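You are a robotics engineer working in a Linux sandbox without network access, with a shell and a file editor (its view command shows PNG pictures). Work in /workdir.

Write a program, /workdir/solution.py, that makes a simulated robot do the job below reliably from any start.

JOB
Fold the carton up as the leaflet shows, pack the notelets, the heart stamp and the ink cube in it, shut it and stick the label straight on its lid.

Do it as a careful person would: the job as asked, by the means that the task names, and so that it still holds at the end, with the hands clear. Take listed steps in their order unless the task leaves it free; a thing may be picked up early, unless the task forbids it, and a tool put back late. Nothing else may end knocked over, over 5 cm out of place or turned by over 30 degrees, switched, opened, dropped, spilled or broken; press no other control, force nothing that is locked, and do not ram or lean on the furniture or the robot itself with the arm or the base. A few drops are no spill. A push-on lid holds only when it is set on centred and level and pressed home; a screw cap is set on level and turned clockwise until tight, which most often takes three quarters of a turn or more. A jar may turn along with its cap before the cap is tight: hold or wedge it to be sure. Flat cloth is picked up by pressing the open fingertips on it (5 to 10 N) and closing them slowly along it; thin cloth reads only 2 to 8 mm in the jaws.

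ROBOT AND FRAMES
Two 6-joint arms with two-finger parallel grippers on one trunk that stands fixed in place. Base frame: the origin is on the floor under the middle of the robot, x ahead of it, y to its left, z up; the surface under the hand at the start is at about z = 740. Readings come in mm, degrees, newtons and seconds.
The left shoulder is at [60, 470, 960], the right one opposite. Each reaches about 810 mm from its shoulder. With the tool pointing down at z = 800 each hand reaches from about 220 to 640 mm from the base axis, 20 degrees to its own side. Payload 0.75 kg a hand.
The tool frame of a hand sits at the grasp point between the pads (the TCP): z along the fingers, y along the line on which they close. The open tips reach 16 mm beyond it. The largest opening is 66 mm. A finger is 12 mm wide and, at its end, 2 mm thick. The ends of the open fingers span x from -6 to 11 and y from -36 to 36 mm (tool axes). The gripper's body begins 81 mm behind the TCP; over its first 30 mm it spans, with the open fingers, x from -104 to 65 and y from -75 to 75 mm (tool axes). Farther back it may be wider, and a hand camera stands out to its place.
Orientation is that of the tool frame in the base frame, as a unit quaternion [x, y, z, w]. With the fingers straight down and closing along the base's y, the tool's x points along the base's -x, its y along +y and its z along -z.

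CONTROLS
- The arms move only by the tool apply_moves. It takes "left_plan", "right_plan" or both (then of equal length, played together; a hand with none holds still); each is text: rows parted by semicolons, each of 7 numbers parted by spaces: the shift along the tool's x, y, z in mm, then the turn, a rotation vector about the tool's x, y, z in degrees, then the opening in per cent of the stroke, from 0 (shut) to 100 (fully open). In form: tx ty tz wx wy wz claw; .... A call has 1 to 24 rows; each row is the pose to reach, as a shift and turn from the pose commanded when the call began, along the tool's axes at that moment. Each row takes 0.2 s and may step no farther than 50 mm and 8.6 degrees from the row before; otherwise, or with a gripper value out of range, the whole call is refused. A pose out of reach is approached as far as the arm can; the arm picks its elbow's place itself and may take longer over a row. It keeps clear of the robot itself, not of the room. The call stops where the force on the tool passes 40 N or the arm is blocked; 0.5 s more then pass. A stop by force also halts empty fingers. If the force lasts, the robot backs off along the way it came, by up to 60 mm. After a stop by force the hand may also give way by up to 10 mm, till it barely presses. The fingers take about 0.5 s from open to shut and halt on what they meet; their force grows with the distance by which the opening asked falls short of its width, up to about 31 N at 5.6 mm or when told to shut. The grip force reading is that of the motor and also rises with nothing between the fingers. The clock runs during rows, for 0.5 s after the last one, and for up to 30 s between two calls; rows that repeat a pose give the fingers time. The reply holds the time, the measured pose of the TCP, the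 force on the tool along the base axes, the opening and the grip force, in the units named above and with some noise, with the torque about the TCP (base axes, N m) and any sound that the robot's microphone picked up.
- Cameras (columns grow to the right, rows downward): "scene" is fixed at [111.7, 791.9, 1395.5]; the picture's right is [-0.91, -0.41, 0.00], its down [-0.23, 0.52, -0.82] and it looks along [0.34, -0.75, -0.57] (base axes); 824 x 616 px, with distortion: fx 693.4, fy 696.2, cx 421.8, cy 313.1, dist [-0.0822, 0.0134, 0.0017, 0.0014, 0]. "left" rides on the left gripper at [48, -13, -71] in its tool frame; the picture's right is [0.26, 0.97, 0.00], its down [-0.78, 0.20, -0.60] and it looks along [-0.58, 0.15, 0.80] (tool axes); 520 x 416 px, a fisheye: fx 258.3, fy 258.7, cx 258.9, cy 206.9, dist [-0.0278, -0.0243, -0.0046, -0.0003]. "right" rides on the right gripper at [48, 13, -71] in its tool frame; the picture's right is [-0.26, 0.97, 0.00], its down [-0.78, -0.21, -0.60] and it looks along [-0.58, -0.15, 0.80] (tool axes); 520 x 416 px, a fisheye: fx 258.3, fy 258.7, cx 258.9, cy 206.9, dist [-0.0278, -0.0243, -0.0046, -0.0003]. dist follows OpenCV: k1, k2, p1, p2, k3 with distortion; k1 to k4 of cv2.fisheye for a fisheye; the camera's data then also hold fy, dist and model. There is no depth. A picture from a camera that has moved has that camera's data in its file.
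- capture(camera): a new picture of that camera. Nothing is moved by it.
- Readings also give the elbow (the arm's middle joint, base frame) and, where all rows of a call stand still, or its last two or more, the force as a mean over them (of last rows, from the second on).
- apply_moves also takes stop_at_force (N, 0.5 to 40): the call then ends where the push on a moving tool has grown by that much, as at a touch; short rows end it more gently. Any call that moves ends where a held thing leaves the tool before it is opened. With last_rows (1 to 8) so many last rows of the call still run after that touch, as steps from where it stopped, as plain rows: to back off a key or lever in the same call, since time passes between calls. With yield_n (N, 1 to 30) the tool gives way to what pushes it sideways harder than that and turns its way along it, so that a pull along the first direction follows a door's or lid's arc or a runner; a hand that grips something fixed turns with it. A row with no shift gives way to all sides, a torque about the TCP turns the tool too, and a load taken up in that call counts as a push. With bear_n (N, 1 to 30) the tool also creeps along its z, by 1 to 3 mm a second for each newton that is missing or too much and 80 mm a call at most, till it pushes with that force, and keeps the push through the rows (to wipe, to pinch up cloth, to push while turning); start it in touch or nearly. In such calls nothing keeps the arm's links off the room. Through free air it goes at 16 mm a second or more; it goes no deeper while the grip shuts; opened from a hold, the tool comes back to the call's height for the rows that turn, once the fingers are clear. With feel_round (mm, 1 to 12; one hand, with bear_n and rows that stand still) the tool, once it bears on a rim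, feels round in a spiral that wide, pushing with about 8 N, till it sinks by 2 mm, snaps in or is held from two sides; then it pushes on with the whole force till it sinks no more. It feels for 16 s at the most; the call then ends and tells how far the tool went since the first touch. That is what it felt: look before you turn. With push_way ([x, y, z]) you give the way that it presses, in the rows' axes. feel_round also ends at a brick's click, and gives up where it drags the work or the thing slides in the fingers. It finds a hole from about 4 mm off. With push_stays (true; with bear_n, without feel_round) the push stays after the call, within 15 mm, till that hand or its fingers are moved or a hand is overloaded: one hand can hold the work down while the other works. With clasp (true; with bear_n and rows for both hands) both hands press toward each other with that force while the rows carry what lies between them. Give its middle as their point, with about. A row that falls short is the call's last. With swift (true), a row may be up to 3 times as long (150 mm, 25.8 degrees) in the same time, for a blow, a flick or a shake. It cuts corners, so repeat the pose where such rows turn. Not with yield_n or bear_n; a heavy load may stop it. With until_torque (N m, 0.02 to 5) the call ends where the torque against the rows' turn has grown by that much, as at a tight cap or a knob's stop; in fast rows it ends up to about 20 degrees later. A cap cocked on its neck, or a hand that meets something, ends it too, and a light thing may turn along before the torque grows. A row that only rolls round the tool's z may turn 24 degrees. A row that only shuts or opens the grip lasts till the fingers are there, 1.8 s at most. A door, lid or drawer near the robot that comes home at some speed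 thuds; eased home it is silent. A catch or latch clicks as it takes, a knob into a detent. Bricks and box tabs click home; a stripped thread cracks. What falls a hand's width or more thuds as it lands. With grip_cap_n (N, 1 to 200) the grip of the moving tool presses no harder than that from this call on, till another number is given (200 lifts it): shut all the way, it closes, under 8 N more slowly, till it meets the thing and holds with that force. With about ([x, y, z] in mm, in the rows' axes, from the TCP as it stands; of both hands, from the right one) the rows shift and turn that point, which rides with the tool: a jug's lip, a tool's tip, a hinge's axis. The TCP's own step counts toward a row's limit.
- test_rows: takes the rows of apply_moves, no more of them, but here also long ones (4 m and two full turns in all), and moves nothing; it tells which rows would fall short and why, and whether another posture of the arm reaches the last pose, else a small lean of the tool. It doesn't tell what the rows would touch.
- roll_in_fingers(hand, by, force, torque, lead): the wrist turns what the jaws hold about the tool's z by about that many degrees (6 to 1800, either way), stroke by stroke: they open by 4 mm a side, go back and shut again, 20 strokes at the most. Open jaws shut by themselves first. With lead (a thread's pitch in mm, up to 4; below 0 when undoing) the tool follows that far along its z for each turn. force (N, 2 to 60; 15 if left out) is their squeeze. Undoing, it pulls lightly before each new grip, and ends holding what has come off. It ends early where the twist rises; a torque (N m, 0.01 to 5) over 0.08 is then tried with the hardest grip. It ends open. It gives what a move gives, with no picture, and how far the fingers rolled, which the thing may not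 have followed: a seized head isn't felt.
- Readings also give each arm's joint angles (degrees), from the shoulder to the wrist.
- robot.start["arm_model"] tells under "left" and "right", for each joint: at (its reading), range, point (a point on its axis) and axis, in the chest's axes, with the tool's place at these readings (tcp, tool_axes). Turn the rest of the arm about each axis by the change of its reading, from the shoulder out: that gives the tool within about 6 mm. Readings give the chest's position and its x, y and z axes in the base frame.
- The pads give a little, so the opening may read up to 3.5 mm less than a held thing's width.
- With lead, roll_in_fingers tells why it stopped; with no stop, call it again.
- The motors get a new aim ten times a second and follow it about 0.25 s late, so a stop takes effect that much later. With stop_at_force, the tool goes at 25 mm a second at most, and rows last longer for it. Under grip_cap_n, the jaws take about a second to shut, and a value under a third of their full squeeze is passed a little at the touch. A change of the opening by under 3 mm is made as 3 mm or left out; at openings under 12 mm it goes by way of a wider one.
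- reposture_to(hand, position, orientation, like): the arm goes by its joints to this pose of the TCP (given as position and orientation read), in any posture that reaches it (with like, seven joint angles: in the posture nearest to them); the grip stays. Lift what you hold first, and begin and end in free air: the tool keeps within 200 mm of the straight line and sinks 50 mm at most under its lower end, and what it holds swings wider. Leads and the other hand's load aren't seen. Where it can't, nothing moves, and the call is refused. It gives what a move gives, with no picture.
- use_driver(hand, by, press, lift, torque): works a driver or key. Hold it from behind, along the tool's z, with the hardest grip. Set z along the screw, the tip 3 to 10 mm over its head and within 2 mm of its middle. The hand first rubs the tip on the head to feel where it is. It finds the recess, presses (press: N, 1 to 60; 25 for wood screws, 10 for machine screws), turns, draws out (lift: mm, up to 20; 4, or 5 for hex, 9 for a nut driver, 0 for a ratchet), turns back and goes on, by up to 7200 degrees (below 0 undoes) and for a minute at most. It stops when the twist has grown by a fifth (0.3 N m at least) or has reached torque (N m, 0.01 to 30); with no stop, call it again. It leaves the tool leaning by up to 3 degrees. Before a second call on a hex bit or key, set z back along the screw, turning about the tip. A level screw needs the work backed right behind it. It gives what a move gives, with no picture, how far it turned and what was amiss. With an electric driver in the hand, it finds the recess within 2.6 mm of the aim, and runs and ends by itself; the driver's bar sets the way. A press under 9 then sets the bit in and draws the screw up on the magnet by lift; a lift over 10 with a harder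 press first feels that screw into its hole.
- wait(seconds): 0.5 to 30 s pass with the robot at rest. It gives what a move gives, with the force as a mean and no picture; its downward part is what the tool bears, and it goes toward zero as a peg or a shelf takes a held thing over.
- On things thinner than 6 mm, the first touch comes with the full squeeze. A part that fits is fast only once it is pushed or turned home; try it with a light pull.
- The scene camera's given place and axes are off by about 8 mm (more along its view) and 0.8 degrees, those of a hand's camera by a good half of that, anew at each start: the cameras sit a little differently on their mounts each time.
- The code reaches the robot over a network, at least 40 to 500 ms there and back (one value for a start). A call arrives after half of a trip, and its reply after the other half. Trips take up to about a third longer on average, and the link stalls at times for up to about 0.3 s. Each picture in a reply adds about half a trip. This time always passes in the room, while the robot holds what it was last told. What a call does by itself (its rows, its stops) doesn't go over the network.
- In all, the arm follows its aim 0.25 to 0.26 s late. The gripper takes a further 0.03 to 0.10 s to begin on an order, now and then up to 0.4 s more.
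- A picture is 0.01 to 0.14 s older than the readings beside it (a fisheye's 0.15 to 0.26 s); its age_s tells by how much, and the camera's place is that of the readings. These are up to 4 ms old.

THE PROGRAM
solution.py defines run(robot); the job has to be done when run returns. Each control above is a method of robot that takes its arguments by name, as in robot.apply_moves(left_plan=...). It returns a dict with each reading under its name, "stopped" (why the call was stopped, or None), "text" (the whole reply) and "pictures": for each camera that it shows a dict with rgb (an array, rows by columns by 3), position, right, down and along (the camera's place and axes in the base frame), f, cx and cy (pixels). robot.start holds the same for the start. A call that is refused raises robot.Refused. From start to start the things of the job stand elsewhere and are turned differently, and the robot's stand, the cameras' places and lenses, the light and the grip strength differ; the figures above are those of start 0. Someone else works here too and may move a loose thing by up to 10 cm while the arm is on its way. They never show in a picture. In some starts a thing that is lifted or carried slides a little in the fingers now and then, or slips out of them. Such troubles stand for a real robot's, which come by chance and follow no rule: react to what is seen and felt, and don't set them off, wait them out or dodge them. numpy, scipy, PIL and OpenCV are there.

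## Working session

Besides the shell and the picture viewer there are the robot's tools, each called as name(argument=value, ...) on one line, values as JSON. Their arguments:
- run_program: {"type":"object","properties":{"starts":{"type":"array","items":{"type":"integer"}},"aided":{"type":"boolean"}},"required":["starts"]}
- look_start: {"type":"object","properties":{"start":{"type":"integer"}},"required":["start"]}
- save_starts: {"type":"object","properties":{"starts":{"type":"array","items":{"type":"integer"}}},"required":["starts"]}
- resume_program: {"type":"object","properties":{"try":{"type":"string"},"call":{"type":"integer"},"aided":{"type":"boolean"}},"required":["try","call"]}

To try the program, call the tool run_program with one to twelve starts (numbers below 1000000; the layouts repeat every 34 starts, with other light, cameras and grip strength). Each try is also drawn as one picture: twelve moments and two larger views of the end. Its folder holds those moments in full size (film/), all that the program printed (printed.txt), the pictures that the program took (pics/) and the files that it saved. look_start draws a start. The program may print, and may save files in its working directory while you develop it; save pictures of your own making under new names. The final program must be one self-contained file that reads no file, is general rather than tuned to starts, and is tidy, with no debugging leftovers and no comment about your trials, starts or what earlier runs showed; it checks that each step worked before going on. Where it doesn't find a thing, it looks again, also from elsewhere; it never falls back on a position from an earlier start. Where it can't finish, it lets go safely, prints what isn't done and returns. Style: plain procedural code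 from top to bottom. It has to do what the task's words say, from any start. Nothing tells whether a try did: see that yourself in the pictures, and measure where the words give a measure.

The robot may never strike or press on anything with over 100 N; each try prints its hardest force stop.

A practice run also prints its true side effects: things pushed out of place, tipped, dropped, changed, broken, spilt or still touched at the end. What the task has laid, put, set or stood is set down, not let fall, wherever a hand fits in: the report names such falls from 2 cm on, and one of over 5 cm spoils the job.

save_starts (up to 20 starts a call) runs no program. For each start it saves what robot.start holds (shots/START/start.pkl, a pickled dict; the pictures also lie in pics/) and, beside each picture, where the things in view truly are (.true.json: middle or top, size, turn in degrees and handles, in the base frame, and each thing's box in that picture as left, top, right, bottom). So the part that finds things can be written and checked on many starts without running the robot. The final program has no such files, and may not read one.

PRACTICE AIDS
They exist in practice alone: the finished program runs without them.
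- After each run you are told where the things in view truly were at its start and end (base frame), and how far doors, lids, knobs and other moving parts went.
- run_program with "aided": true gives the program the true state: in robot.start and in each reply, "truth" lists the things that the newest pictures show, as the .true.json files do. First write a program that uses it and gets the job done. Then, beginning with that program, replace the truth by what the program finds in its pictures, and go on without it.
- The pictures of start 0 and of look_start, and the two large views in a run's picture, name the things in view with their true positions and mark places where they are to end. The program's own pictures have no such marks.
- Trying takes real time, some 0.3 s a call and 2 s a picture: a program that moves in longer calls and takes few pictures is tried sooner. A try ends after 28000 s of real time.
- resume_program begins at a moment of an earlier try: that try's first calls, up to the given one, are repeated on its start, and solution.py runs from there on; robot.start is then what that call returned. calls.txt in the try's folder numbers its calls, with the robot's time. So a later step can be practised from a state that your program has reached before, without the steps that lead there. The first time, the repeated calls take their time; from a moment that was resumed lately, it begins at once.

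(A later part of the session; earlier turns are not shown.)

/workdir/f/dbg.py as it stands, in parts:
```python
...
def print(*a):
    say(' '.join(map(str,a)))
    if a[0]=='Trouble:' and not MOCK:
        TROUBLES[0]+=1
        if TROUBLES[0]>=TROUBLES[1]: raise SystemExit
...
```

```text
start 109: the program ran to its end; ended at 1415 s after 768 calls; force stops 0; side effects: none; picture: runs/077_start109/film.png
truly, at the start (base frame, mm): carton middle [284.0, 89.0, 741.0], turned -101.0 degrees; notelets middle [341.0, -352.0, 755.0], turned -62.0 degrees; carton inside top [288.0, 88.0, 742.0], turned -101.0 degrees; heart stamp middle [428.0, -325.0, 757.0], turned -73.0 degrees; ink cube middle [495.0, -279.0, 755.0], turned -60.0 degrees; label middle [342.0, 361.0, 815.0], turned -101.0 degrees; carton back wall middle [354.0, 75.0, 741.0], turned to -0.0 degrees (shut 90.0, open 0.0); carton left back ear middle [370.0, 167.0, 741.0], turned to 0.0 degrees (shut 90.0, open 0.0); carton left outer wall middle [304.0, 188.0, 741.0], turned to -0.0 degrees (shut 90.0, open 0.0); carton left wall top middle [309.0, 215.0, 741.0], turned to -0.0 degrees (shut 90.0, open 0.0); carton lid middle [423.0, 62.0, 741.0], turned to -0.0 degrees (shut 90.0, open 0.0); carton left lid wing middle [440.0, 146.0, 741.0], turned to 0.0 degrees (shut 90.0, open 0.0); carton left inner wall middle [314.0, 241.0, 741.0], turned to -0.0 degrees (shut 90.0, open 0.0); carton front wall middle [215.0, 103.0, 741.0], turned to 0.0 degrees (shut 90.0, open 0.0); carton left front ear middle [234.0, 194.0, 741.0], turned to -0.0 degrees (shut 90.0, open 0.0); gift box parts board middle [419.0, -318.0, 743.0], turned -66.0 degrees
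truly, at the end (base frame, mm): carton inside top [357.0, 90.0, 742.0], turned -67.0 degrees; label middle [362.0, 70.0, 790.0], turned -66.0 degrees; label feeder middle [389.0, 352.0, 777.0], turned -101.0 degrees; carton left wall top middle [325.0, 157.0, 791.0], turned to 85.2 degrees (shut 90.0, open 0.0); gift box parts board middle [419.0, -318.0, 743.0], turned -66.0 degrees; carton left lid wing middle [327.0, 151.0, 771.0], turned to 88.8 degrees (shut 90.0, open 0.0); carton left outer wall middle [324.0, 159.0, 766.0], turned to 89.5 degrees (shut 90.0, open 0.0); carton left inner wall middle [326.0, 154.0, 767.0], turned to 94.0 degrees (shut 90.0, open 0.0); carton lid middle [354.0, 89.0, 789.0], turned to 91.5 degrees (shut 90.0, open 0.0); carton back wall middle [395.0, 106.0, 766.0], turned to 91.2 degrees (shut 90.0, open 0.0); carton tuck flap middle [313.0, 72.0, 765.0], turned to 88.0 degrees (shut 90.0, open 0.0); carton front wall middle [311.0, 71.0, 766.0], turned to 89.3 degrees (shut 90.0, open 0.0); carton right wall top middle [382.0, 21.0, 791.0], turned to 87.3 degrees (shut 90.0, open 0.0); carton right lid wing middle [380.0, 26.0, 771.0], turned to 88.8 degrees (shut 90.0, open 0.0); carton right inner wall middle [381.0, 23.0, 767.0], turned to 91.9 degrees (shut 90.0, open 0.0); carton right outer wall middle [383.0, 19.0, 766.0], turned to 89.5 degrees (shut 90.0, open 0.0)
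truly, parts that move: carton back wall turns from 90 (shut) to 0 (open) degrees: -0 at the start, -0.1 to 97 on the way, 91.2 at the end; carton left back ear turns from 90 (shut) to 0 (open) degrees: 0 at the start, -67.6 to 148.5 on the way, 89.4 at the end; carton left outer wall turns from 90 (shut) to 0 (open) degrees: -0 at the start, -14.4 to 90.5 on the way, 89.5 at the end; carton left wall top turns from 90 (shut) to 0 (open) degrees: -0 at the start, -2.4 to 92.9 on the way, 85.2 at the end; carton lid turns from 90 (shut) to 0 (open) degrees: -0 at the start, -72 to 91.5 on the way, 91.5 at the end; carton left lid wing turns from 90 (shut) to 0 (open) degrees: 0 at the start, -11.7 to 145.7 on the way, 88.8 at the end; carton left inner wall turns from 90 (shut) to 0 (open) degrees: -0 at the start, -0 to 108.8 on the way, 94 at the end; carton front wall turns from 90 (shut) to 0 (open) degrees: 0 at the start, -1.4 to 155.3 on the way, 89.3 at the end
end call 768 t 1414

start 110: the program ran to its end; ended at 1511 s after 811 calls; force stops 0; side effects: none; picture: runs/077_start110/film.png
truly, at the start (base frame, mm): carton middle [312.0, -17.0, 741.0], turned -61.0 degrees; notelets middle [337.0, -389.0, 755.0], turned -8.0 degrees; carton inside top [316.0, -15.0, 742.0], turned -61.0 degrees; heart stamp middle [365.0, -303.0, 758.0], turned -19.0 degrees; ink cube middle [367.0, -222.0, 757.0], turned -6.0 degrees; label middle [384.0, 374.0, 815.0], turned -121.0 degrees; gift box parts board middle [354.0, -306.0, 744.0], turned -12.0 degrees; carton left outer wall middle [263.0, 71.0, 741.0], turned to 0.0 degrees (shut 90.0, open 0.0); carton left wall top middle [249.0, 95.0, 741.0], turned to -0.0 degrees (shut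 90.0, open 0.0); carton left back ear middle [327.0, 98.0, 741.0], turned to 0.0 degrees (shut 90.0, open 0.0); carton left front ear middle [206.0, 30.0, 741.0], turned to -0.0 degrees (shut 90.0, open 0.0); carton front wall middle [251.0, -52.0, 741.0], turned to 0.1 degrees (shut 90.0, open 0.0); carton back wall middle [374.0, 18.0, 741.0], turned to -0.1 degrees (shut 90.0, open 0.0); carton left inner wall middle [236.0, 118.0, 741.0], turned to -0.0 degrees (shut 90.0, open 0.0); carton right inner wall middle [388.0, -152.0, 741.0], turned to -0.0 degrees (shut 90.0, open 0.0); carton right outer wall middle [362.0, -105.0, 741.0], turned to -0.1 degrees (shut 90.0, open 0.0)
truly, at the end (base frame, mm): carton inside top [342.0, 173.0, 742.0], turned -70.0 degrees; label middle [346.0, 157.0, 790.0], turned -70.0 degrees; carton left wall top middle [314.0, 242.0, 791.0], turned to 89.5 degrees (shut 90.0, open 0.0); label feeder middle [425.0, 349.0, 777.0], turned -121.0 degrees; carton left lid wing middle [315.0, 236.0, 771.0], turned to 88.8 degrees (shut 90.0, open 0.0); carton left outer wall middle [313.0, 244.0, 766.0], turned to 89.4 degrees (shut 90.0, open 0.0); carton left inner wall middle [315.0, 239.0, 767.0], turned to 89.7 degrees (shut 90.0, open 0.0); carton lid middle [338.0, 172.0, 789.0], turned to 91.4 degrees (shut 90.0, open 0.0); gift box parts board middle [358.0, -304.0, 743.0], turned -13.0 degrees; carton tuck flap middle [297.0, 157.0, 765.0], turned to 88.1 degrees (shut 90.0, open 0.0); carton front wall middle [295.0, 157.0, 766.0], turned to 89.3 degrees (shut 90.0, open 0.0); carton right wall top middle [363.0, 102.0, 791.0], turned to 88.4 degrees (shut 90.0, open 0.0); carton right lid wing middle [361.0, 108.0, 771.0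], turned to 88.8 degrees (shut 90.0, open 0.0); carton right inner wall middle [362.0, 105.0, 767.0], turned to 90.7 degrees (shut 90.0, open 0.0); carton right outer wall middle [364.0, 100.0, 766.0], turned to 89.4 degrees (shut 90.0, open 0.0)
truly, parts that move: carton left outer wall turns from 90 (shut) to 0 (open) degrees: 0 at the start, -10.8 to 90 on the way, 89.4 at the end; carton left wall top turns from 90 (shut) to 0 (open) degrees: -0 at the start, -1.3 to 97.2 on the way, 89.5 at the end; carton left back ear turns from 90 (shut) to 0 (open) degrees: 0 at the start, -75.6 to 148.2 on the way, 89.4 at the end; carton left front ear turns from 90 (shut) to 0 (open) degrees: -0 at the start, -40.2 to 143.4 on the way, 89.4 at the end; carton front wall turns from 90 (shut) to 0 (open) degrees: 0.1 at the start, -0.9 to 156.9 on the way, 89.3 at the end; carton back wall turns from 90 (shut) to 0 (open) degrees: -0.1 at the start, -0.1 to 108.4 on the way, 91.2 at the end; carton left inner wall turns from 90 (shut) to 0 (open) degrees: -0 at the start, -0 to 106.6 on the way, 89.7 at the end; carton right inner wall turns from 90 (shut) to 0 (open) degrees: -0 at the start, -0.1 to 106.4 on the way, 90.7 at the end
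end call 811 t 1511

start 111: the program ran to its end; ended at 1480 s after 777 calls; force stops 0; side effects: none; picture: runs/077_start111/film.png
truly, at the start (base frame, mm): carton middle [418.0, -132.0, 741.0], turned -114.0 degrees; notelets middle [434.0, -346.0, 757.0], turned 179.0 degrees; carton inside top [422.0, -134.0, 742.0], turned -114.0 degrees; heart stamp middle [417.0, -435.0, 758.0], turned 168.0 degrees; ink cube middle [424.0, -516.0, 756.0], turned -179.0 degrees; label middle [411.0, 299.0, 815.0], turned -76.0 degrees; carton front wall middle [354.0, -103.0, 741.0], turned to -0.0 degrees (shut 90.0, open 0.0); carton left front ear middle [394.0, -19.0, 741.0], turned to -0.0 degrees (shut 90.0, open 0.0); carton right front ear middle [317.0, -189.0, 741.0], turned to -0.0 degrees (shut 90.0, open 0.0); carton left outer wall middle [460.0, -40.0, 741.0], turned to 0.0 degrees (shut 90.0, open 0.0); gift box parts board middle [427.0, -430.0, 744.0], turned 175.0 degrees; carton left wall top middle [471.0, -15.0, 741.0], turned to 0.0 degrees (shut 90.0, open 0.0); carton left inner wall middle [482.0, 9.0, 741.0], turned to 0.0 degrees (shut 90.0, open 0.0); carton right outer wall middle [377.0, -224.0, 741.0], turned to -0.1 degrees (shut 90.0, open 0.0); carton right wall top middle [366.0, -249.0, 741.0], turned to -0.0 degrees (shut 90.0, open 0.0); carton back wall middle [483.0, -162.0, 741.0], turned to 0.1 degrees (shut 90.0, open 0.0)
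truly, at the end (base frame, mm): carton inside top [380.0, 52.0, 742.0], turned -100.0 degrees; label middle [371.0, 36.0, 790.0], turned -100.0 degrees; label feeder middle [457.0, 311.0, 777.0], turned -76.0 degrees; carton left wall top middle [389.0, 125.0, 791.0], turned to 88.5 degrees (shut 90.0, open 0.0); gift box parts board middle [428.0, -429.0, 743.0], turned 174.0 degrees; carton left outer wall middle [390.0, 127.0, 766.0], turned to 89.4 degrees (shut 90.0, open 0.0); carton left lid wing middle [388.0, 119.0, 771.0], turned to 88.8 degrees (shut 90.0, open 0.0); carton left inner wall middle [389.0, 122.0, 767.0], turned to 90.7 degrees (shut 90.0, open 0.0); carton lid middle [377.0, 52.0, 789.0], turned to 91.4 degrees (shut 90.0, open 0.0); carton front wall middle [331.0, 60.0, 766.0], turned to 89.3 degrees (shut 90.0, open 0.0); carton tuck flap middle [333.0, 60.0, 765.0], turned to 88.0 degrees (shut 90.0, open 0.0); carton right wall top middle [364.0, -20.0, 791.0], turned to 89.0 degrees (shut 90.0, open 0.0); carton back wall middle [421.0, 44.0, 766.0], turned to 91.2 degrees (shut 90.0, open 0.0); carton right outer wall middle [363.0, -23.0, 766.0], turned to 89.4 degrees (shut 90.0, open 0.0); carton right lid wing middle [364.0, -14.0, 771.0], turned to 88.8 degrees (shut 90.0, open 0.0); carton right inner wall middle [364.0, -17.0, 767.0], turned to 90.2 degrees (shut 90.0, open 0.0)
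truly, parts that move: carton front wall turns from 90 (shut) to 0 (open) degrees: -0 at the start, -1.7 to 157.5 on the way, 89.3 at the end; carton left front ear turns from 90 (shut) to 0 (open) degrees: -0 at the start, -42.2 to 142.3 on the way, 89.4 at the end; carton right front ear turns from 90 (shut) to 0 (open) degrees: -0 at the start, -42.7 to 143.4 on the way, 89.4 at the end; carton left outer wall turns from 90 (shut) to 0 (open) degrees: 0 at the start, -11.5 to 90.6 on the way, 89.4 at the end; carton left wall top turns from 90 (shut) to 0 (open) degrees: 0 at the start, -1.1 to 100.9 on the way, 88.5 at the end; carton left inner wall turns from 90 (shut) to 0 (open) degrees: 0 at the start, 0 to 106.8 on the way, 90.7 at the end; carton right outer wall turns from 90 (shut) to 0 (open) degrees: -0.1 at the start, -13 to 90.5 on the way, 89.4 at the end; carton right wall top turns from 90 (shut) to 0 (open) degrees: -0 at the start, -2.2 to 103.1 on the way, 89 at the end
end call 777 t 1480

start 116: the program ran to its end; ended at 1813 s after 890 calls; force stops 0; side effects: none; picture: runs/077_start116/film.png
truly, at the start (base frame, mm): carton middle [353.0, -37.0, 741.0], turned -92.0 degrees; notelets middle [484.0, -408.0, 755.0], turned 128.0 degrees; carton inside top [357.0, -37.0, 742.0], turned -92.0 degrees; heart stamp middle [404.0, -450.0, 757.0], turned 117.0 degrees; ink cube middle [346.0, -507.0, 755.0], turned 130.0 degrees; label middle [391.0, 210.0, 815.0], turned -79.0 degrees; carton front wall middle [283.0, -34.0, 741.0], turned to 0.0 degrees (shut 90.0, open 0.0); carton left front ear middle [288.0, 59.0, 741.0], turned to -0.0 degrees (shut 90.0, open 0.0); carton right front ear middle [280.0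, -127.0, 741.0], turned to -0.0 degrees (shut 90.0, open 0.0); carton left outer wall middle [357.0, 64.0, 741.0], turned to -0.0 degrees (shut 90.0, open 0.0); carton right outer wall middle [349.0, -138.0, 741.0], turned to -0.0 degrees (shut 90.0, open 0.0); carton left wall top middle [359.0, 91.0, 741.0], turned to -0.0 degrees (shut 90.0, open 0.0); carton back wall middle [424.0, -40.0, 741.0], turned to -0.0 degrees (shut 90.0, open 0.0); carton right wall top middle [348.0, -165.0, 741.0], turned to -0.0 degrees (shut 90.0, open 0.0); carton left back ear middle [426.0, 53.0, 741.0], turned to 0.0 degrees (shut 90.0, open 0.0); carton left inner wall middle [360.0, 118.0, 741.0], turned to -0.0 degrees (shut 90.0, open 0.0)
truly, at the end (base frame, mm): carton inside top [388.0, 42.0, 742.0], turned -104.0 degrees; label middle [380.0, 22.0, 790.0], turned -104.0 degrees; label feeder middle [438.0, 219.0, 777.0], turned -79.0 degrees; carton left wall top middle [402.0, 114.0, 791.0], turned to 87.3 degrees (shut 90.0, open 0.0); gift box parts board middle [414.0, -455.0, 743.0], turned 124.0 degrees; carton left outer wall middle [403.0, 116.0, 766.0], turned to 89.5 degrees (shut 90.0, open 0.0); carton left lid wing middle [401.0, 109.0, 771.0], turned to 88.8 degrees (shut 90.0, open 0.0); carton left inner wall middle [401.0, 111.0, 767.0], turned to 91.9 degrees (shut 90.0, open 0.0); carton lid middle [384.0, 43.0, 789.0], turned to 91.4 degrees (shut 90.0, open 0.0); carton right wall top middle [366.0, -29.0, 791.0], turned to 88.4 degrees (shut 90.0, open 0.0); carton front wall middle [339.0, 54.0, 766.0], turned to 89.3 degrees (shut 90.0, open 0.0); carton tuck flap middle [341.0, 53.0, 765.0], turned to 88.0 degrees (shut 90.0, open 0.0);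 carton right outer wall middle [366.0, -31.0, 766.0], turned to 89.4 degrees (shut 90.0, open 0.0); carton right lid wing middle [368.0, -23.0, 771.0], turned to 88.8 degrees (shut 90.0, open 0.0); carton right inner wall middle [367.0, -26.0, 767.0], turned to 90.8 degrees (shut 90.0, open 0.0); carton back wall middle [428.0, 32.0, 766.0], turned to 91.2 degrees (shut 90.0, open 0.0)
truly, parts that move: carton front wall turns from 90 (shut) to 0 (open) degrees: 0 at the start, -1.5 to 157.7 on the way, 89.3 at the end; carton left front ear turns from 90 (shut) to 0 (open) degrees: -0 at the start, -43.4 to 143 on the way, 89.4 at the end; carton right front ear turns from 90 (shut) to 0 (open) degrees: -0 at the start, -43.9 to 141.6 on the way, 89.4 at the end; carton left outer wall turns from 90 (shut) to 0 (open) degrees: -0 at the start, -18.1 to 90.5 on the way, 89.5 at the end; carton right outer wall turns from 90 (shut) to 0 (open) degrees: -0 at the start, -9.3 to 90.5 on the way, 89.4 at the end; carton left wall top turns from 90 (shut) to 0 (open) degrees: -0 at the start, -2.5 to 100.7 on the way, 87.3 at the end; carton back wall turns from 90 (shut) to 0 (open) degrees: -0 at the start, -0 to 107.8 on the way, 91.2 at the end; carton right wall top turns from 90 (shut) to 0 (open) degrees: -0 at the start, -1.2 to 100.9 on the way, 88.4 at the end
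Trouble: the lid does not stay shut
end call 890 t 1813

start 117: the program ran to its end; ended at 1519 s after 874 calls; force stops 0; side effects: none; picture: runs/077_start117/film.png
truly, at the start (base frame, mm): carton middle [310.0, 68.0, 741.0], turned -104.0 degrees; notelets middle [317.0, -225.0, 755.0], turned -92.0 degrees; carton inside top [314.0, 67.0, 742.0], turned -104.0 degrees; heart stamp middle [405.0, -245.0, 757.0], turned -103.0 degrees; ink cube middle [486.0, -239.0, 755.0], turned -90.0 degrees; label middle [378.0, 290.0, 815.0], turned -54.0 degrees; carton left outer wall middle [336.0, 166.0, 741.0], turned to -0.0 degrees (shut 90.0, open 0.0); carton left wall top middle [342.0, 192.0, 741.0], turned to -0.0 degrees (shut 90.0, open 0.0); carton left back ear middle [401.0, 140.0, 741.0], turned to 0.0 degrees (shut 90.0, open 0.0); carton left front ear middle [266.0, 175.0, 741.0], turned to -0.0 degrees (shut 90.0, open 0.0); carton left inner wall middle [349.0, 218.0, 741.0], turned to -0.0 degrees (shut 90.0, open 0.0); carton back wall middle [379.0, 50.0, 741.0], turned to -0.0 degrees (shut 90.0, open 0.0); carton front wall middle [242.0, 85.0, 741.0], turned to 0.0 degrees (shut 90.0, open 0.0); carton right inner wall middle [272.0, -82.0, 741.0], turned to -0.0 degrees (shut 90.0, open 0.0); carton left lid wing middle [469.0, 115.0, 741.0], turned to 0.0 degrees (shut 90.0, open 0.0); carton right wall top middle [278.0, -56.0, 741.0], turned to -0.0 degrees (shut 90.0, open 0.0)
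truly, at the end (base frame, mm): carton inside top [385.0, 2.0, 742.0], turned -64.0 degrees; label middle [390.0, -9.0, 790.0], turned -63.0 degrees; label feeder middle [417.0, 319.0, 777.0], turned -54.0 degrees; gift box parts board middle [401.0, -234.0, 743.0], turned -96.0 degrees; carton left wall top middle [349.0, 67.0, 791.0], turned to 87.1 degrees (shut 90.0, open 0.0); carton right wall top middle [414.0, -65.0, 791.0], turned to 88.5 degrees (shut 90.0, open 0.0); carton left outer wall middle [348.0, 69.0, 766.0], turned to 89.5 degrees (shut 90.0, open 0.0); carton left lid wing middle [351.0, 61.0, 771.0], turned to 88.8 degrees (shut 90.0, open 0.0); carton left inner wall middle [350.0, 64.0, 767.0], turned to 92.1 degrees (shut 90.0, open 0.0); carton right outer wall middle [415.0, -67.0, 766.0], turned to 89.4 degrees (shut 90.0, open 0.0); carton right lid wing middle [412.0, -60.0, 771.0], turned to 88.8 degrees (shut 90.0, open 0.0); carton right inner wall middle [413.0, -63.0, 767.0], turned to 90.7 degrees (shut 90.0, open 0.0); carton lid middle [382.0, 1.0, 789.0], turned to 91.3 degrees (shut 90.0, open 0.0); carton front wall middle [340.0, -20.0, 766.0], turned to 89.3 degrees (shut 90.0, open 0.0); carton tuck flap middle [342.0, -19.0, 765.0], turned to 88.2 degrees (shut 90.0, open 0.0); carton back wall middle [422.0, 21.0, 766.0], turned to 91.2 degrees (shut 90.0, open 0.0)
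truly, parts that move: carton left outer wall turns from 90 (shut) to 0 (open) degrees: -0 at the start, -13.7 to 90.5 on the way, 89.5 at the end; carton left wall top turns from 90 (shut) to 0 (open) degrees: -0 at the start, -1.7 to 94.6 on the way, 87.1 at the end; carton left back ear turns from 90 (shut) to 0 (open) degrees: 0 at the start, -72.6 to 148 on the way, 89.4 at the end; carton left front ear turns from 90 (shut) to 0 (open) degrees: -0 at the start, -47 to 140.2 on the way, 89.4 at the end; carton left inner wall turns from 90 (shut) to 0 (open) degrees: -0 at the start, -0 to 107.3 on the way, 92.1 at the end; carton back wall turns from 90 (shut) to 0 (open) degrees: -0 at the start, -0 to 97.6 on the way, 91.2 at the end; carton front wall turns from 90 (shut) to 0 (open) degrees: 0 at the start, -1 to 159.2 on the way, 89.3 at the end; carton right inner wall turns from 90 (shut) to 0 (open) degrees: -0 at the start, -0 to 106.7 on the way, 90.7 at the end
end call 874 t 1519

start 120: the program ran to its end; ended at 1387 s after 765 calls; force stops 0; side effects: none; picture: runs/077_start120/film.png
truly, at the start (base frame, mm): carton middle [399.0, 33.0, 741.0], turned -63.0 degrees; notelets middle [564.0, -333.0, 755.0], turned 11.0 degrees; carton inside top [402.0, 35.0, 742.0], turned -63.0 degrees; heart stamp middle [562.0, -243.0, 758.0], turned 0.0 degrees; ink cube middle [537.0, -166.0, 757.0], turned 13.0 degrees; label middle [427.0, 368.0, 815.0], turned -75.0 degrees; carton left outer wall middle [353.0, 123.0, 741.0], turned to -0.0 degrees (shut 90.0, open 0.0); carton left wall top middle [340.0, 147.0, 741.0], turned to 0.0 degrees (shut 90.0, open 0.0); carton left inner wall middle [328.0, 171.0, 741.0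], turned to 0.0 degrees (shut 90.0, open 0.0); carton left front ear middle [295.0, 84.0, 741.0], turned to -0.0 degrees (shut 90.0, open 0.0); carton left back ear middle [418.0, 147.0, 741.0], turned to -0.0 degrees (shut 90.0, open 0.0); carton front wall middle [336.0, 1.0, 741.0], turned to 0.0 degrees (shut 90.0, open 0.0); carton back wall middle [462.0, 65.0, 741.0], turned to 0.0 degrees (shut 90.0, open 0.0); carton left lid wing middle [486.0, 174.0, 741.0], turned to -0.0 degrees (shut 90.0, open 0.0); carton lid middle [524.0, 97.0, 741.0], turned to -0.0 degrees (shut 90.0, open 0.0); carton right front ear middle [379.0, -81.0, 741.0], turned to -0.0 degrees (shut 90.0, open 0.0)
truly, at the end (base frame, mm): carton inside top [386.0, 33.0, 742.0], turned -66.0 degrees; label middle [395.0, 17.0, 790.0], turned -66.0 degrees; label feeder middle [473.0, 381.0, 777.0], turned -75.0 degrees; carton left wall top middle [352.0, 98.0, 791.0], turned to 88.4 degrees (shut 90.0, open 0.0); carton left outer wall middle [351.0, 100.0, 766.0], turned to 89.4 degrees (shut 90.0, open 0.0); carton left lid wing middle [355.0, 93.0, 771.0], turned to 88.8 degrees (shut 90.0, open 0.0); carton left inner wall middle [354.0, 96.0, 767.0], turned to 90.8 degrees (shut 90.0, open 0.0); gift box parts board middle [553.0, -249.0, 743.0], turned 7.0 degrees; carton lid middle [383.0, 31.0, 789.0], turned to 91.4 degrees (shut 90.0, open 0.0); carton right wall top middle [413.0, -36.0, 791.0], turned to 88.0 degrees (shut 90.0, open 0.0); carton back wall middle [424.0, 50.0, 766.0], turned to 91.2 degrees (shut 90.0, open 0.0); carton right outer wall middle [414.0, -38.0, 766.0], turned to 89.4 degrees (shut 90.0, open 0.0); carton right lid wing middle [410.0, -31.0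, 771.0], turned to 88.8 degrees (shut 90.0, open 0.0); carton right inner wall middle [412.0, -34.0, 767.0], turned to 91.2 degrees (shut 90.0, open 0.0); carton tuck flap middle [342.0, 13.0, 765.0], turned to 88.0 degrees (shut 90.0, open 0.0); carton front wall middle [341.0, 12.0, 766.0], turned to 89.3 degrees (shut 90.0, open 0.0)
truly, parts that move: carton left outer wall turns from 90 (shut) to 0 (open) degrees: -0 at the start, -14.4 to 89.8 on the way, 89.4 at the end; carton left wall top turns from 90 (shut) to 0 (open) degrees: 0 at the start, -1.9 to 99.7 on the way, 88.4 at the end; carton left inner wall turns from 90 (shut) to 0 (open) degrees: 0 at the start, 0 to 108.3 on the way, 90.8 at the end; carton left front ear turns from 90 (shut) to 0 (open) degrees: -0 at the start, -41.8 to 146 on the way, 89.4 at the end; carton left back ear turns from 90 (shut) to 0 (open) degrees: -0 at the start, -66.3 to 148 on the way, 89.4 at the end; carton front wall turns from 90 (shut) to 0 (open) degrees: 0 at the start, -1.7 to 157.1 on the way, 89.3 at the end; carton back wall turns from 90 (shut) to 0 (open) degrees: 0 at the start, 0 to 110.4 on the way, 91.2 at the end; carton left lid wing turns from 90 (shut) to 0 (open) degrees: -0 at the start, -12.5 to 144.9 on the way, 88.8 at the end
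end call 765 t 1387

start 121: the program ran to its end; ended at 1599 s after 955 calls; force stops 0; side effects: none; picture: runs/077_start121/film.png
truly, at the start (base frame, mm): carton middle [275.0, 44.0, 741.0], turned -113.0 degrees; notelets middle [408.0, -317.0, 755.0], turned 140.0 degrees; carton inside top [279.0, 43.0, 742.0], turned -113.0 degrees; heart stamp middle [338.0, -374.0, 757.0], turned 129.0 degrees; ink cube middle [292.0, -442.0, 755.0], turned 142.0 degrees; label middle [349.0, 287.0, 815.0], turned -120.0 degrees; gift box parts board middle [348.0, -378.0, 743.0], turned 136.0 degrees; carton left back ear middle [375.0, 103.0, 741.0], turned to 0.0 degrees (shut 90.0, open 0.0); carton back wall middle [341.0, 17.0, 741.0], turned to -0.0 degrees (shut 90.0, open 0.0); carton left outer wall middle [314.0, 138.0, 741.0], turned to -0.0 degrees (shut 90.0, open 0.0); carton left lid wing middle [439.0, 69.0, 741.0], turned to 0.0 degrees (shut 90.0, open 0.0); carton lid middle [405.0, -10.0, 741.0], turned to -0.0 degrees (shut 90.0, open 0.0); carton left wall top middle [325.0, 163.0, 741.0], turned to -0.0 degrees (shut 90.0, open 0.0); carton left inner wall middle [335.0, 187.0, 741.0], turned to -0.0 degrees (shut 90.0, open 0.0); carton left front ear middle [247.0, 157.0, 741.0], turned to -0.0 degrees (shut 90.0, open 0.0); carton front wall middle [210.0, 72.0, 741.0], turned to 0.0 degrees (shut 90.0, open 0.0)
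truly, at the end (base frame, mm): carton inside top [410.0, -75.0, 742.0], turned -107.0 degrees; label middle [400.0, -94.0, 790.0], turned -106.0 degrees; carton right wall top middle [385.0, -145.0, 791.0], turned to 90.2 degrees (shut 90.0, open 0.0); carton right outer wall middle [384.0, -147.0, 766.0], turned to 89.4 degrees (shut 90.0, open 0.0); carton right lid wing middle [386.0, -139.0, 771.0], turned to 88.8 degrees (shut 90.0, open 0.0); carton right inner wall middle [386.0, -142.0, 767.0], turned to 89.0 degrees (shut 90.0, open 0.0); carton left wall top middle [428.0, -4.0, 791.0], turned to 88.6 degrees (shut 90.0, open 0.0); carton left outer wall middle [429.0, -2.0, 766.0], turned to 89.4 degrees (shut 90.0, open 0.0); carton left lid wing middle [426.0, -9.0, 771.0], turned to 88.8 degrees (shut 90.0, open 0.0); carton left inner wall middle [427.0, -6.0, 767.0], turned to 90.6 degrees (shut 90.0, open 0.0); carton left front ear middle [402.0, 4.0, 764.0], turned to 89.4 degrees (shut 90.0, open 0.0); carton lid middle [406.0, -74.0, 789.0], turned to 91.4 degrees (shut 90.0, open 0.0); carton front wall middle [362.0, -61.0, 766.0], turned to 89.3 degrees (shut 90.0, open 0.0); carton tuck flap middle [364.0, -61.0, 765.0], turned to 88.0 degrees (shut 90.0, open 0.0); label feeder middle [391.0, 263.0, 777.0], turned -120.0 degrees; gift box parts board middle [348.0, -378.0, 743.0], turned 136.0 degrees
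truly, parts that move: carton left back ear turns from 90 (shut) to 0 (open) degrees: 0 at the start, -68.5 to 148.7 on the way, 89.4 at the end; carton back wall turns from 90 (shut) to 0 (open) degrees: -0 at the start, -0 to 98 on the way, 91.2 at the end; carton left outer wall turns from 90 (shut) to 0 (open) degrees: -0 at the start, -13.4 to 90.8 on the way, 89.4 at the end; carton left lid wing turns from 90 (shut) to 0 (open) degrees: 0 at the start, -1.5 to 145 on the way, 88.8 at the end; carton lid turns from 90 (shut) to 0 (open) degrees: -0 at the start, -72.6 to 91.5 on the way, 91.4 at the end; carton left wall top turns from 90 (shut) to 0 (open) degrees: -0 at the start, -2.1 to 92.6 on the way, 88.6 at the end; carton left inner wall turns from 90 (shut) to 0 (open) degrees: -0 at the start, -0 to 104 on the way, 90.6 at the end; carton left front ear turns from 90 (shut) to 0 (open) degrees: -0 at the start, -42.8 to 142 on the way, 89.4 at the end
Trouble: the label is not seen on the lid
Trouble: the label is not seen on the lid
Trouble: the label is not seen on the lid
end call 955 t 1598

start 122: the program ran to its end; ended at 1576 s after 817 calls; force stops 0; side effects: none; picture: runs/077_start122/film.png
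truly, at the start (base frame, mm): carton middle [321.0, -171.0, 741.0], turned -112.0 degrees; notelets middle [500.0, -455.0, 755.0], turned 116.0 degrees; carton inside top [325.0, -173.0, 742.0], turned -112.0 degrees; heart stamp middle [412.0, -479.0, 757.0], turned 105.0 degrees; ink cube middle [344.0, -523.0, 755.0], turned 118.0 degrees; label middle [347.0, 222.0, 815.0], turned -104.0 degrees; carton left front ear middle [291.0, -59.0, 741.0], turned to -0.0 degrees (shut 90.0, open 0.0); carton left inner wall middle [378.0, -27.0, 741.0], turned to -0.0 degrees (shut 90.0, open 0.0); carton left wall top middle [368.0, -52.0, 741.0], turned to -0.0 degrees (shut 90.0, open 0.0); carton left outer wall middle [358.0, -77.0, 741.0], turned to -0.0 degrees (shut 90.0, open 0.0); carton front wall middle [255.0, -145.0, 741.0], turned to 0.0 degrees (shut 90.0, open 0.0); carton right inner wall middle [263.0, -315.0, 741.0], turned to -0.0 degrees (shut 90.0, open 0.0); carton left back ear middle [420.0, -111.0, 741.0], turned to 0.0 degrees (shut 90.0, open 0.0); carton right wall top middle [273.0, -290.0, 741.0], turned to -0.0 degrees (shut 90.0, open 0.0); carton right back ear middle [351.0, -283.0, 741.0], turned to 0.0 degrees (shut 90.0, open 0.0); carton right outer wall middle [283.0, -265.0, 741.0], turned to -0.0 degrees (shut 90.0, open 0.0)
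truly, at the end (base frame, mm): carton inside top [373.0, 33.0, 742.0], turned -101.0 degrees; label middle [365.0, 16.0, 790.0], turned -102.0 degrees; label feeder middle [394.0, 210.0, 777.0], turned -104.0 degrees; carton left wall top middle [384.0, 107.0, 791.0], turned to 88.6 degrees (shut 90.0, open 0.0); carton left outer wall middle [384.0, 109.0, 766.0], turned to 89.4 degrees (shut 90.0, open 0.0); carton left lid wing middle [382.0, 101.0, 771.0], turned to 88.8 degrees (shut 90.0, open 0.0); carton left inner wall middle [383.0, 104.0, 767.0], turned to 90.6 degrees (shut 90.0, open 0.0); gift box parts board middle [421.0, -486.0, 743.0], turned 112.0 degrees; carton right wall top middle [355.0, -38.0, 791.0], turned to 90.1 degrees (shut 90.0, open 0.0); carton lid middle [369.0, 34.0, 789.0], turned to 91.5 degrees (shut 90.0, open 0.0); carton right outer wall middle [354.0, -40.0, 766.0], turned to 89.5 degrees (shut 90.0, open 0.0); carton front wall middle [324.0, 43.0, 766.0], turned to 89.3 degrees (shut 90.0, open 0.0); carton tuck flap middle [326.0, 43.0, 765.0], turned to 88.0 degrees (shut 90.0, open 0.0); carton right lid wing middle [356.0, -32.0, 771.0], turned to 88.8 degrees (shut 90.0, open 0.0); carton right inner wall middle [355.0, -35.0, 767.0], turned to 89.0 degrees (shut 90.0, open 0.0); carton back wall middle [414.0, 25.0, 766.0], turned to 91.2 degrees (shut 90.0, open 0.0)
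truly, parts that move: carton left front ear turns from 90 (shut) to 0 (open) degrees: -0 at the start, -29.9 to 138.7 on the way, 89.4 at the end; carton left inner wall turns from 90 (shut) to 0 (open) degrees: -0 at the start, -0 to 98.2 on the way, 90.6 at the end; carton left wall top turns from 90 (shut) to 0 (open) degrees: -0 at the start, -1.4 to 100.1 on the way, 88.6 at the end; carton left outer wall turns from 90 (shut) to 0 (open) degrees: -0 at the start, -17.2 to 90.6 on the way, 89.4 at the end; carton front wall turns from 90 (shut) to 0 (open) degrees: 0 at the start, -1.8 to 154.2 on the way, 89.3 at the end; carton right inner wall turns from 90 (shut) to 0 (open) degrees: -0 at the start, -0.1 to 107 on the way, 89 at the end; carton left back ear turns from 90 (shut) to 0 (open) degrees: 0 at the start, -60.1 to 148.8 on the way, 89.4 at the end; carton right wall top turns from 90 (shut) to 0 (open) degrees: -0 at the start, -3.1 to 103.2 on the way, 90.1 at the end
end call 817 t 1576

start 124: the program ran to its end; ended at 1869 s after 961 calls; force stops 1, the hardest at 41 N; side effects: none; picture: runs/077_start124/film.png
truly, at the start (base frame, mm): carton middle [246.0, -97.0, 741.0], turned -100.0 degrees; notelets middle [285.0, -418.0, 755.0], turned -120.0 degrees; carton inside top [250.0, -98.0, 742.0], turned -100.0 degrees; heart stamp middle [353.0, -477.0, 757.0], turned -131.0 degrees; ink cube middle [428.0, -509.0, 755.0], turned -118.0 degrees; label middle [311.0, 179.0, 815.0], turned -79.0 degrees; carton left outer wall middle [263.0, 2.0, 741.0], turned to -0.0 degrees (shut 90.0, open 0.0); carton left back ear middle [329.0, -17.0, 741.0], turned to 0.0 degrees (shut 90.0, open 0.0); carton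 left wall top middle [267.0, 29.0, 741.0], turned to -0.0 degrees (shut 90.0, open 0.0); carton left inner wall middle [272.0, 55.0, 741.0], turned to -0.0 degrees (shut 90.0, open 0.0); carton back wall middle [316.0, -109.0, 741.0], turned to -0.0 degrees (shut 90.0, open 0.0); carton left front ear middle [193.0, 6.0, 741.0], turned to -0.0 degrees (shut 90.0, open 0.0); carton left lid wing middle [400.0, -37.0, 741.0], turned to 0.0 degrees (shut 90.0, open 0.0); carton front wall middle [176.0, -86.0, 741.0], turned to 0.0 degrees (shut 90.0, open 0.0); carton lid middle [385.0, -121.0, 741.0], turned to -0.0 degrees (shut 90.0, open 0.0); carton right back ear middle [298.0, -201.0, 741.0], turned to 0.0 degrees (shut 90.0, open 0.0)
truly, at the end (base frame, mm): carton inside top [387.0, 14.0, 742.0], turned -70.0 degrees; label middle [390.0, -2.0, 790.0], turned -69.0 degrees; label feeder middle [358.0, 188.0, 777.0], turned -79.0 degrees; gift box parts board middle [355.0, -465.0, 743.0], turned -124.0 degrees; carton left wall top middle [358.0, 83.0, 791.0], turned to 89.3 degrees (shut 90.0, open 0.0); carton left outer wall middle [357.0, 85.0, 766.0], turned to 89.4 degrees (shut 90.0, open 0.0); carton left lid wing middle [360.0, 77.0, 771.0], turned to 88.8 degrees (shut 90.0, open 0.0); carton right wall top middle [408.0, -56.0, 791.0], turned to 88.7 degrees (shut 90.0, open 0.0); carton left inner wall middle [359.0, 80.0, 767.0], turned to 89.8 degrees (shut 90.0, open 0.0); carton right outer wall middle [409.0, -59.0, 766.0], turned to 89.4 degrees (shut 90.0, open 0.0); carton right lid wing middle [406.0, -51.0, 771.0], turned to 88.8 degrees (shut 90.0, open 0.0); carton right inner wall middle [407.0, -54.0, 767.0], turned to 90.5 degrees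 (shut 90.0, open 0.0); carton lid middle [383.0, 13.0, 789.0], turned to 91.4 degrees (shut 90.0, open 0.0); carton back wall middle [426.0, 28.0, 766.0], turned to 91.2 degrees (shut 90.0, open 0.0); carton front wall middle [339.0, -3.0, 766.0], turned to 89.3 degrees (shut 90.0, open 0.0); carton tuck flap middle [341.0, -2.0, 765.0], turned to 88.0 degrees (shut 90.0, open 0.0)
truly, parts that move: carton left outer wall turns from 90 (shut) to 0 (open) degrees: -0 at the start, -14.4 to 90.6 on the way, 89.4 at the end; carton left back ear turns from 90 (shut) to 0 (open) degrees: 0 at the start, -69.5 to 148.7 on the way, 89.4 at the end; carton left wall top turns from 90 (shut) to 0 (open) degrees: -0 at the start, -0.9 to 103 on the way, 89.3 at the end; carton left inner wall turns from 90 (shut) to 0 (open) degrees: -0 at the start, -0.2 to 108.5 on the way, 89.8 at the end; carton back wall turns from 90 (shut) to 0 (open) degrees: -0 at the start, -0.3 to 107 on the way, 91.2 at the end; carton left front ear turns from 90 (shut) to 0 (open) degrees: -0 at the start, -49.2 to 145 on the way, 89.4 at the end; carton left lid wing turns from 90 (shut) to 0 (open) degrees: 0 at the start, 0 to 145.8 on the way, 88.8 at the end; carton front wall turns from 90 (shut) to 0 (open) degrees: 0 at the start, -1.3 to 159.4 on the way, 89.3 at the end
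Trouble: stopped in row 6 (right hand): the force on the tool passed its limit at 41 N (the readings are from 
Trouble: the carton has been moved
end call 961 t 1868
```

```bash
cd /workdir/runs; python3 - <<'E'
import numpy as np
D={105:((384,45),(383,25),-97,-97),106:((342,126),(352,107),-69,-69),107:((375,24),(383,5),-73,-73),109:((354,89),(362,70),-67,-66),110:((338,172),(346,157),-70,-70),111:((377,52),(371,36),-100,-100),116:((384,43),(380,22),-104,-104),117:((382,1),(390,-9),-64,-63),120:((383,31),(395,17),-66,-66),121:((406,-74),(400,-94),-107,-106),122:((369,34),(365,16),-101,-102),124:((383,13),(390,-2),-70,-69)}
for k,(c,l,y,yl) in D.items():
    d=(complex(*l)-complex(*c))*np.exp(-1j*np.radians(y));print(k,'u %.1f v %.1f turn %d'%(d.real,d.imag,yl-y))
E
for r in 107 116 121 124; do echo == $r; grep -n -B3 -A1 "Trouble" 077_start$r/loud.txt | cut -c1-170 | head -30; done; grep -h "top peeled" 077_*/log.txt | cut -c1-70
```

```text
105 u 20.0 v 1.4 turn 0
106 u 21.3 v 2.5 turn 0
107 u 20.5 v 2.1 turn 0
109 u 20.6 v -0.1 turn 1
110 u 16.8 v 2.4 turn 0
111 u 16.8 v -3.1 turn 0
116 u 21.3 v 1.2 turn 0
117 u 12.5 v 2.8 turn 1
120 u 17.7 v 5.3 turn 0
121 u 20.9 v 0.1 turn 1
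122 u 18.4 v -0.5 turn -1
124 u 16.5 v 1.4 turn 1
== 107
59-   spot label 0.79 e[ 0.2 -1.1  0.2]
60-   in hand (55, 0, 180) ((55, 0, 180), 0, 58) 0.84
61-#21 smooth_label call 831 t 1569
62:Trouble: the label is not seen on the lid
63-   drag [392.  39. -73.] -> [380.  24. -73.] l:lid cost 2
== 116
59-   drag [ 365.  -11. -100.] -> [ 368.  -56. -100.] l:wall cost 4
60-   NOTE 740 stopped stopped in row 3 (right hand): the held thing left the tool; the commanded pose is now the measured one
61-   NOTE 740 stopped in row 3 (right hand) the held thing left the tool; the commanded pose is now the measured one
62:Trouble: the lid does not stay shut
63-   drag [ 308.  -44. -102.] -> [ 368.  -56. -100.] l:wall cost 1
== 121
58-   spot label 0.89 e[-3.1  2.7  0.2]
59-   in hand (62, 24, 0) ((62, 24, 0), 0, 58) 0.82
60-#21 smooth_label call 832 t 1432
61:Trouble: the label is not seen on the lid
62:Trouble: the label is not seen on the lid
63-   drag [ 377.  -46. -105.] -> [ 404.  -72. -105.] r:lid cost 0
64:Trouble: the label is not seen on the lid
65-end call 955 t 1598
== 124
10-   drag [ 388. -163.  -60.] -> [ 380. -120. -100.] l:outer r:outer cost 5
11-   NOTE 205 stopped stopped in row 6 (right hand): the force on the tool passed its limit at 41 N (the readings are from after the stop); the commanded pose is now the
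12-   NOTE 205 stopped in row 6 (right hand) the force on the tool passed its limit at 41 N (the readings are from after the stop); the commanded pose is now the measured
13:Trouble: stopped in row 6 (right hand): the force on the tool passed its limit at 41 N (the readings are from after the stop); the commanded pose is now the measured o
14- [219] r q0.76 [ 288  -74 -131] e[-2.2 -4.8 -0.3] ba 62/61 li -17/nan lbe -22/-0 rbe 10/nan
15:Trouble: the carton has been moved
16-   drag [ 290.  -72. -131.] -> [ 368.  -56. -131.] r:floor cost 0
   top peeled label [-3.3 26.5  0.   0. ] 0.86 [711] true 
   top peeled label [377.3  30.1 790.5 261.8] 0.85 [757] true 
   top peeled label [-1.4 22.7  0.  -0.1] 0.86 [704] true 
   top peeled label [348.9 108.2 790.5 288.8] 0.83 [751] true 
   top peeled label [ 2.2 25.7  0.   0.2] 0.84 [816] true 
   top peeled label [399.5  19.1 790.5 285.9] 0.70 [861] true 
   top peeled label [383.    5.2 790.5 285.3] 0.74 [915] true 
   top peeled label [ 0.2 26.   0.   0.3] 0.86 [718] true 
   top peeled label [359.5  71.7 790.5 291.5] 0.83 [763] true 
   top peeled label [-0.5 27.5  0.  -0.2] 0.77 [756] true 
   top peeled label [341.2 158.9 790.5 288. ] 0.83 [803] true 
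   top peeled label [-2.5 19.4  0.   0.1] 0.85 [723] true 
   top peeled label [365.3  36.7 790.5 258.2] 0.85 [769] true 
   top peeled label [ 1.2 25.7  0.  -0.4] 0.87 [836] true 
   top peeled label [377.8  21.  790.5 254.2] 0.78 [882] true 
   top peeled label [-6.4 24.6  0.  -0. ] 0.82 [820] true 
   top peeled label [388.8 -10.2 790.5 298.6] 0.82 [866] true 
   top peeled label [ 3.  26.5  0.   0.1] 0.87 [712] true 
   top peeled label [390.8  19.1 790.5 293. ] 0.86 [757] true 
   top peeled label [ 0.6 25.6  0.  -0.6] 0.82 [817] true 
   top peeled label [347.4 -90.6 790.5 148.5] 0.48 [863] true 
   top peeled label [371.9 -17.5 790.5  11.1] 0.47 [901] true 
   top peeled label [ 382.8 -100.1  790.5  173.5] 0.52 [955] true 
   top peeled label [-2.4 24.5  0.  -0.6] 0.84 [763] true 
   top peeled label [362.   14.4 790.5 256. ] 0.85 [809] true 
   top peeled label [ 1.3 25.4  0.   0.3] 0.86 [906] true 
   top peeled label [388.1  -4.3 790.5 292.1] 0.88 [953] true 
```

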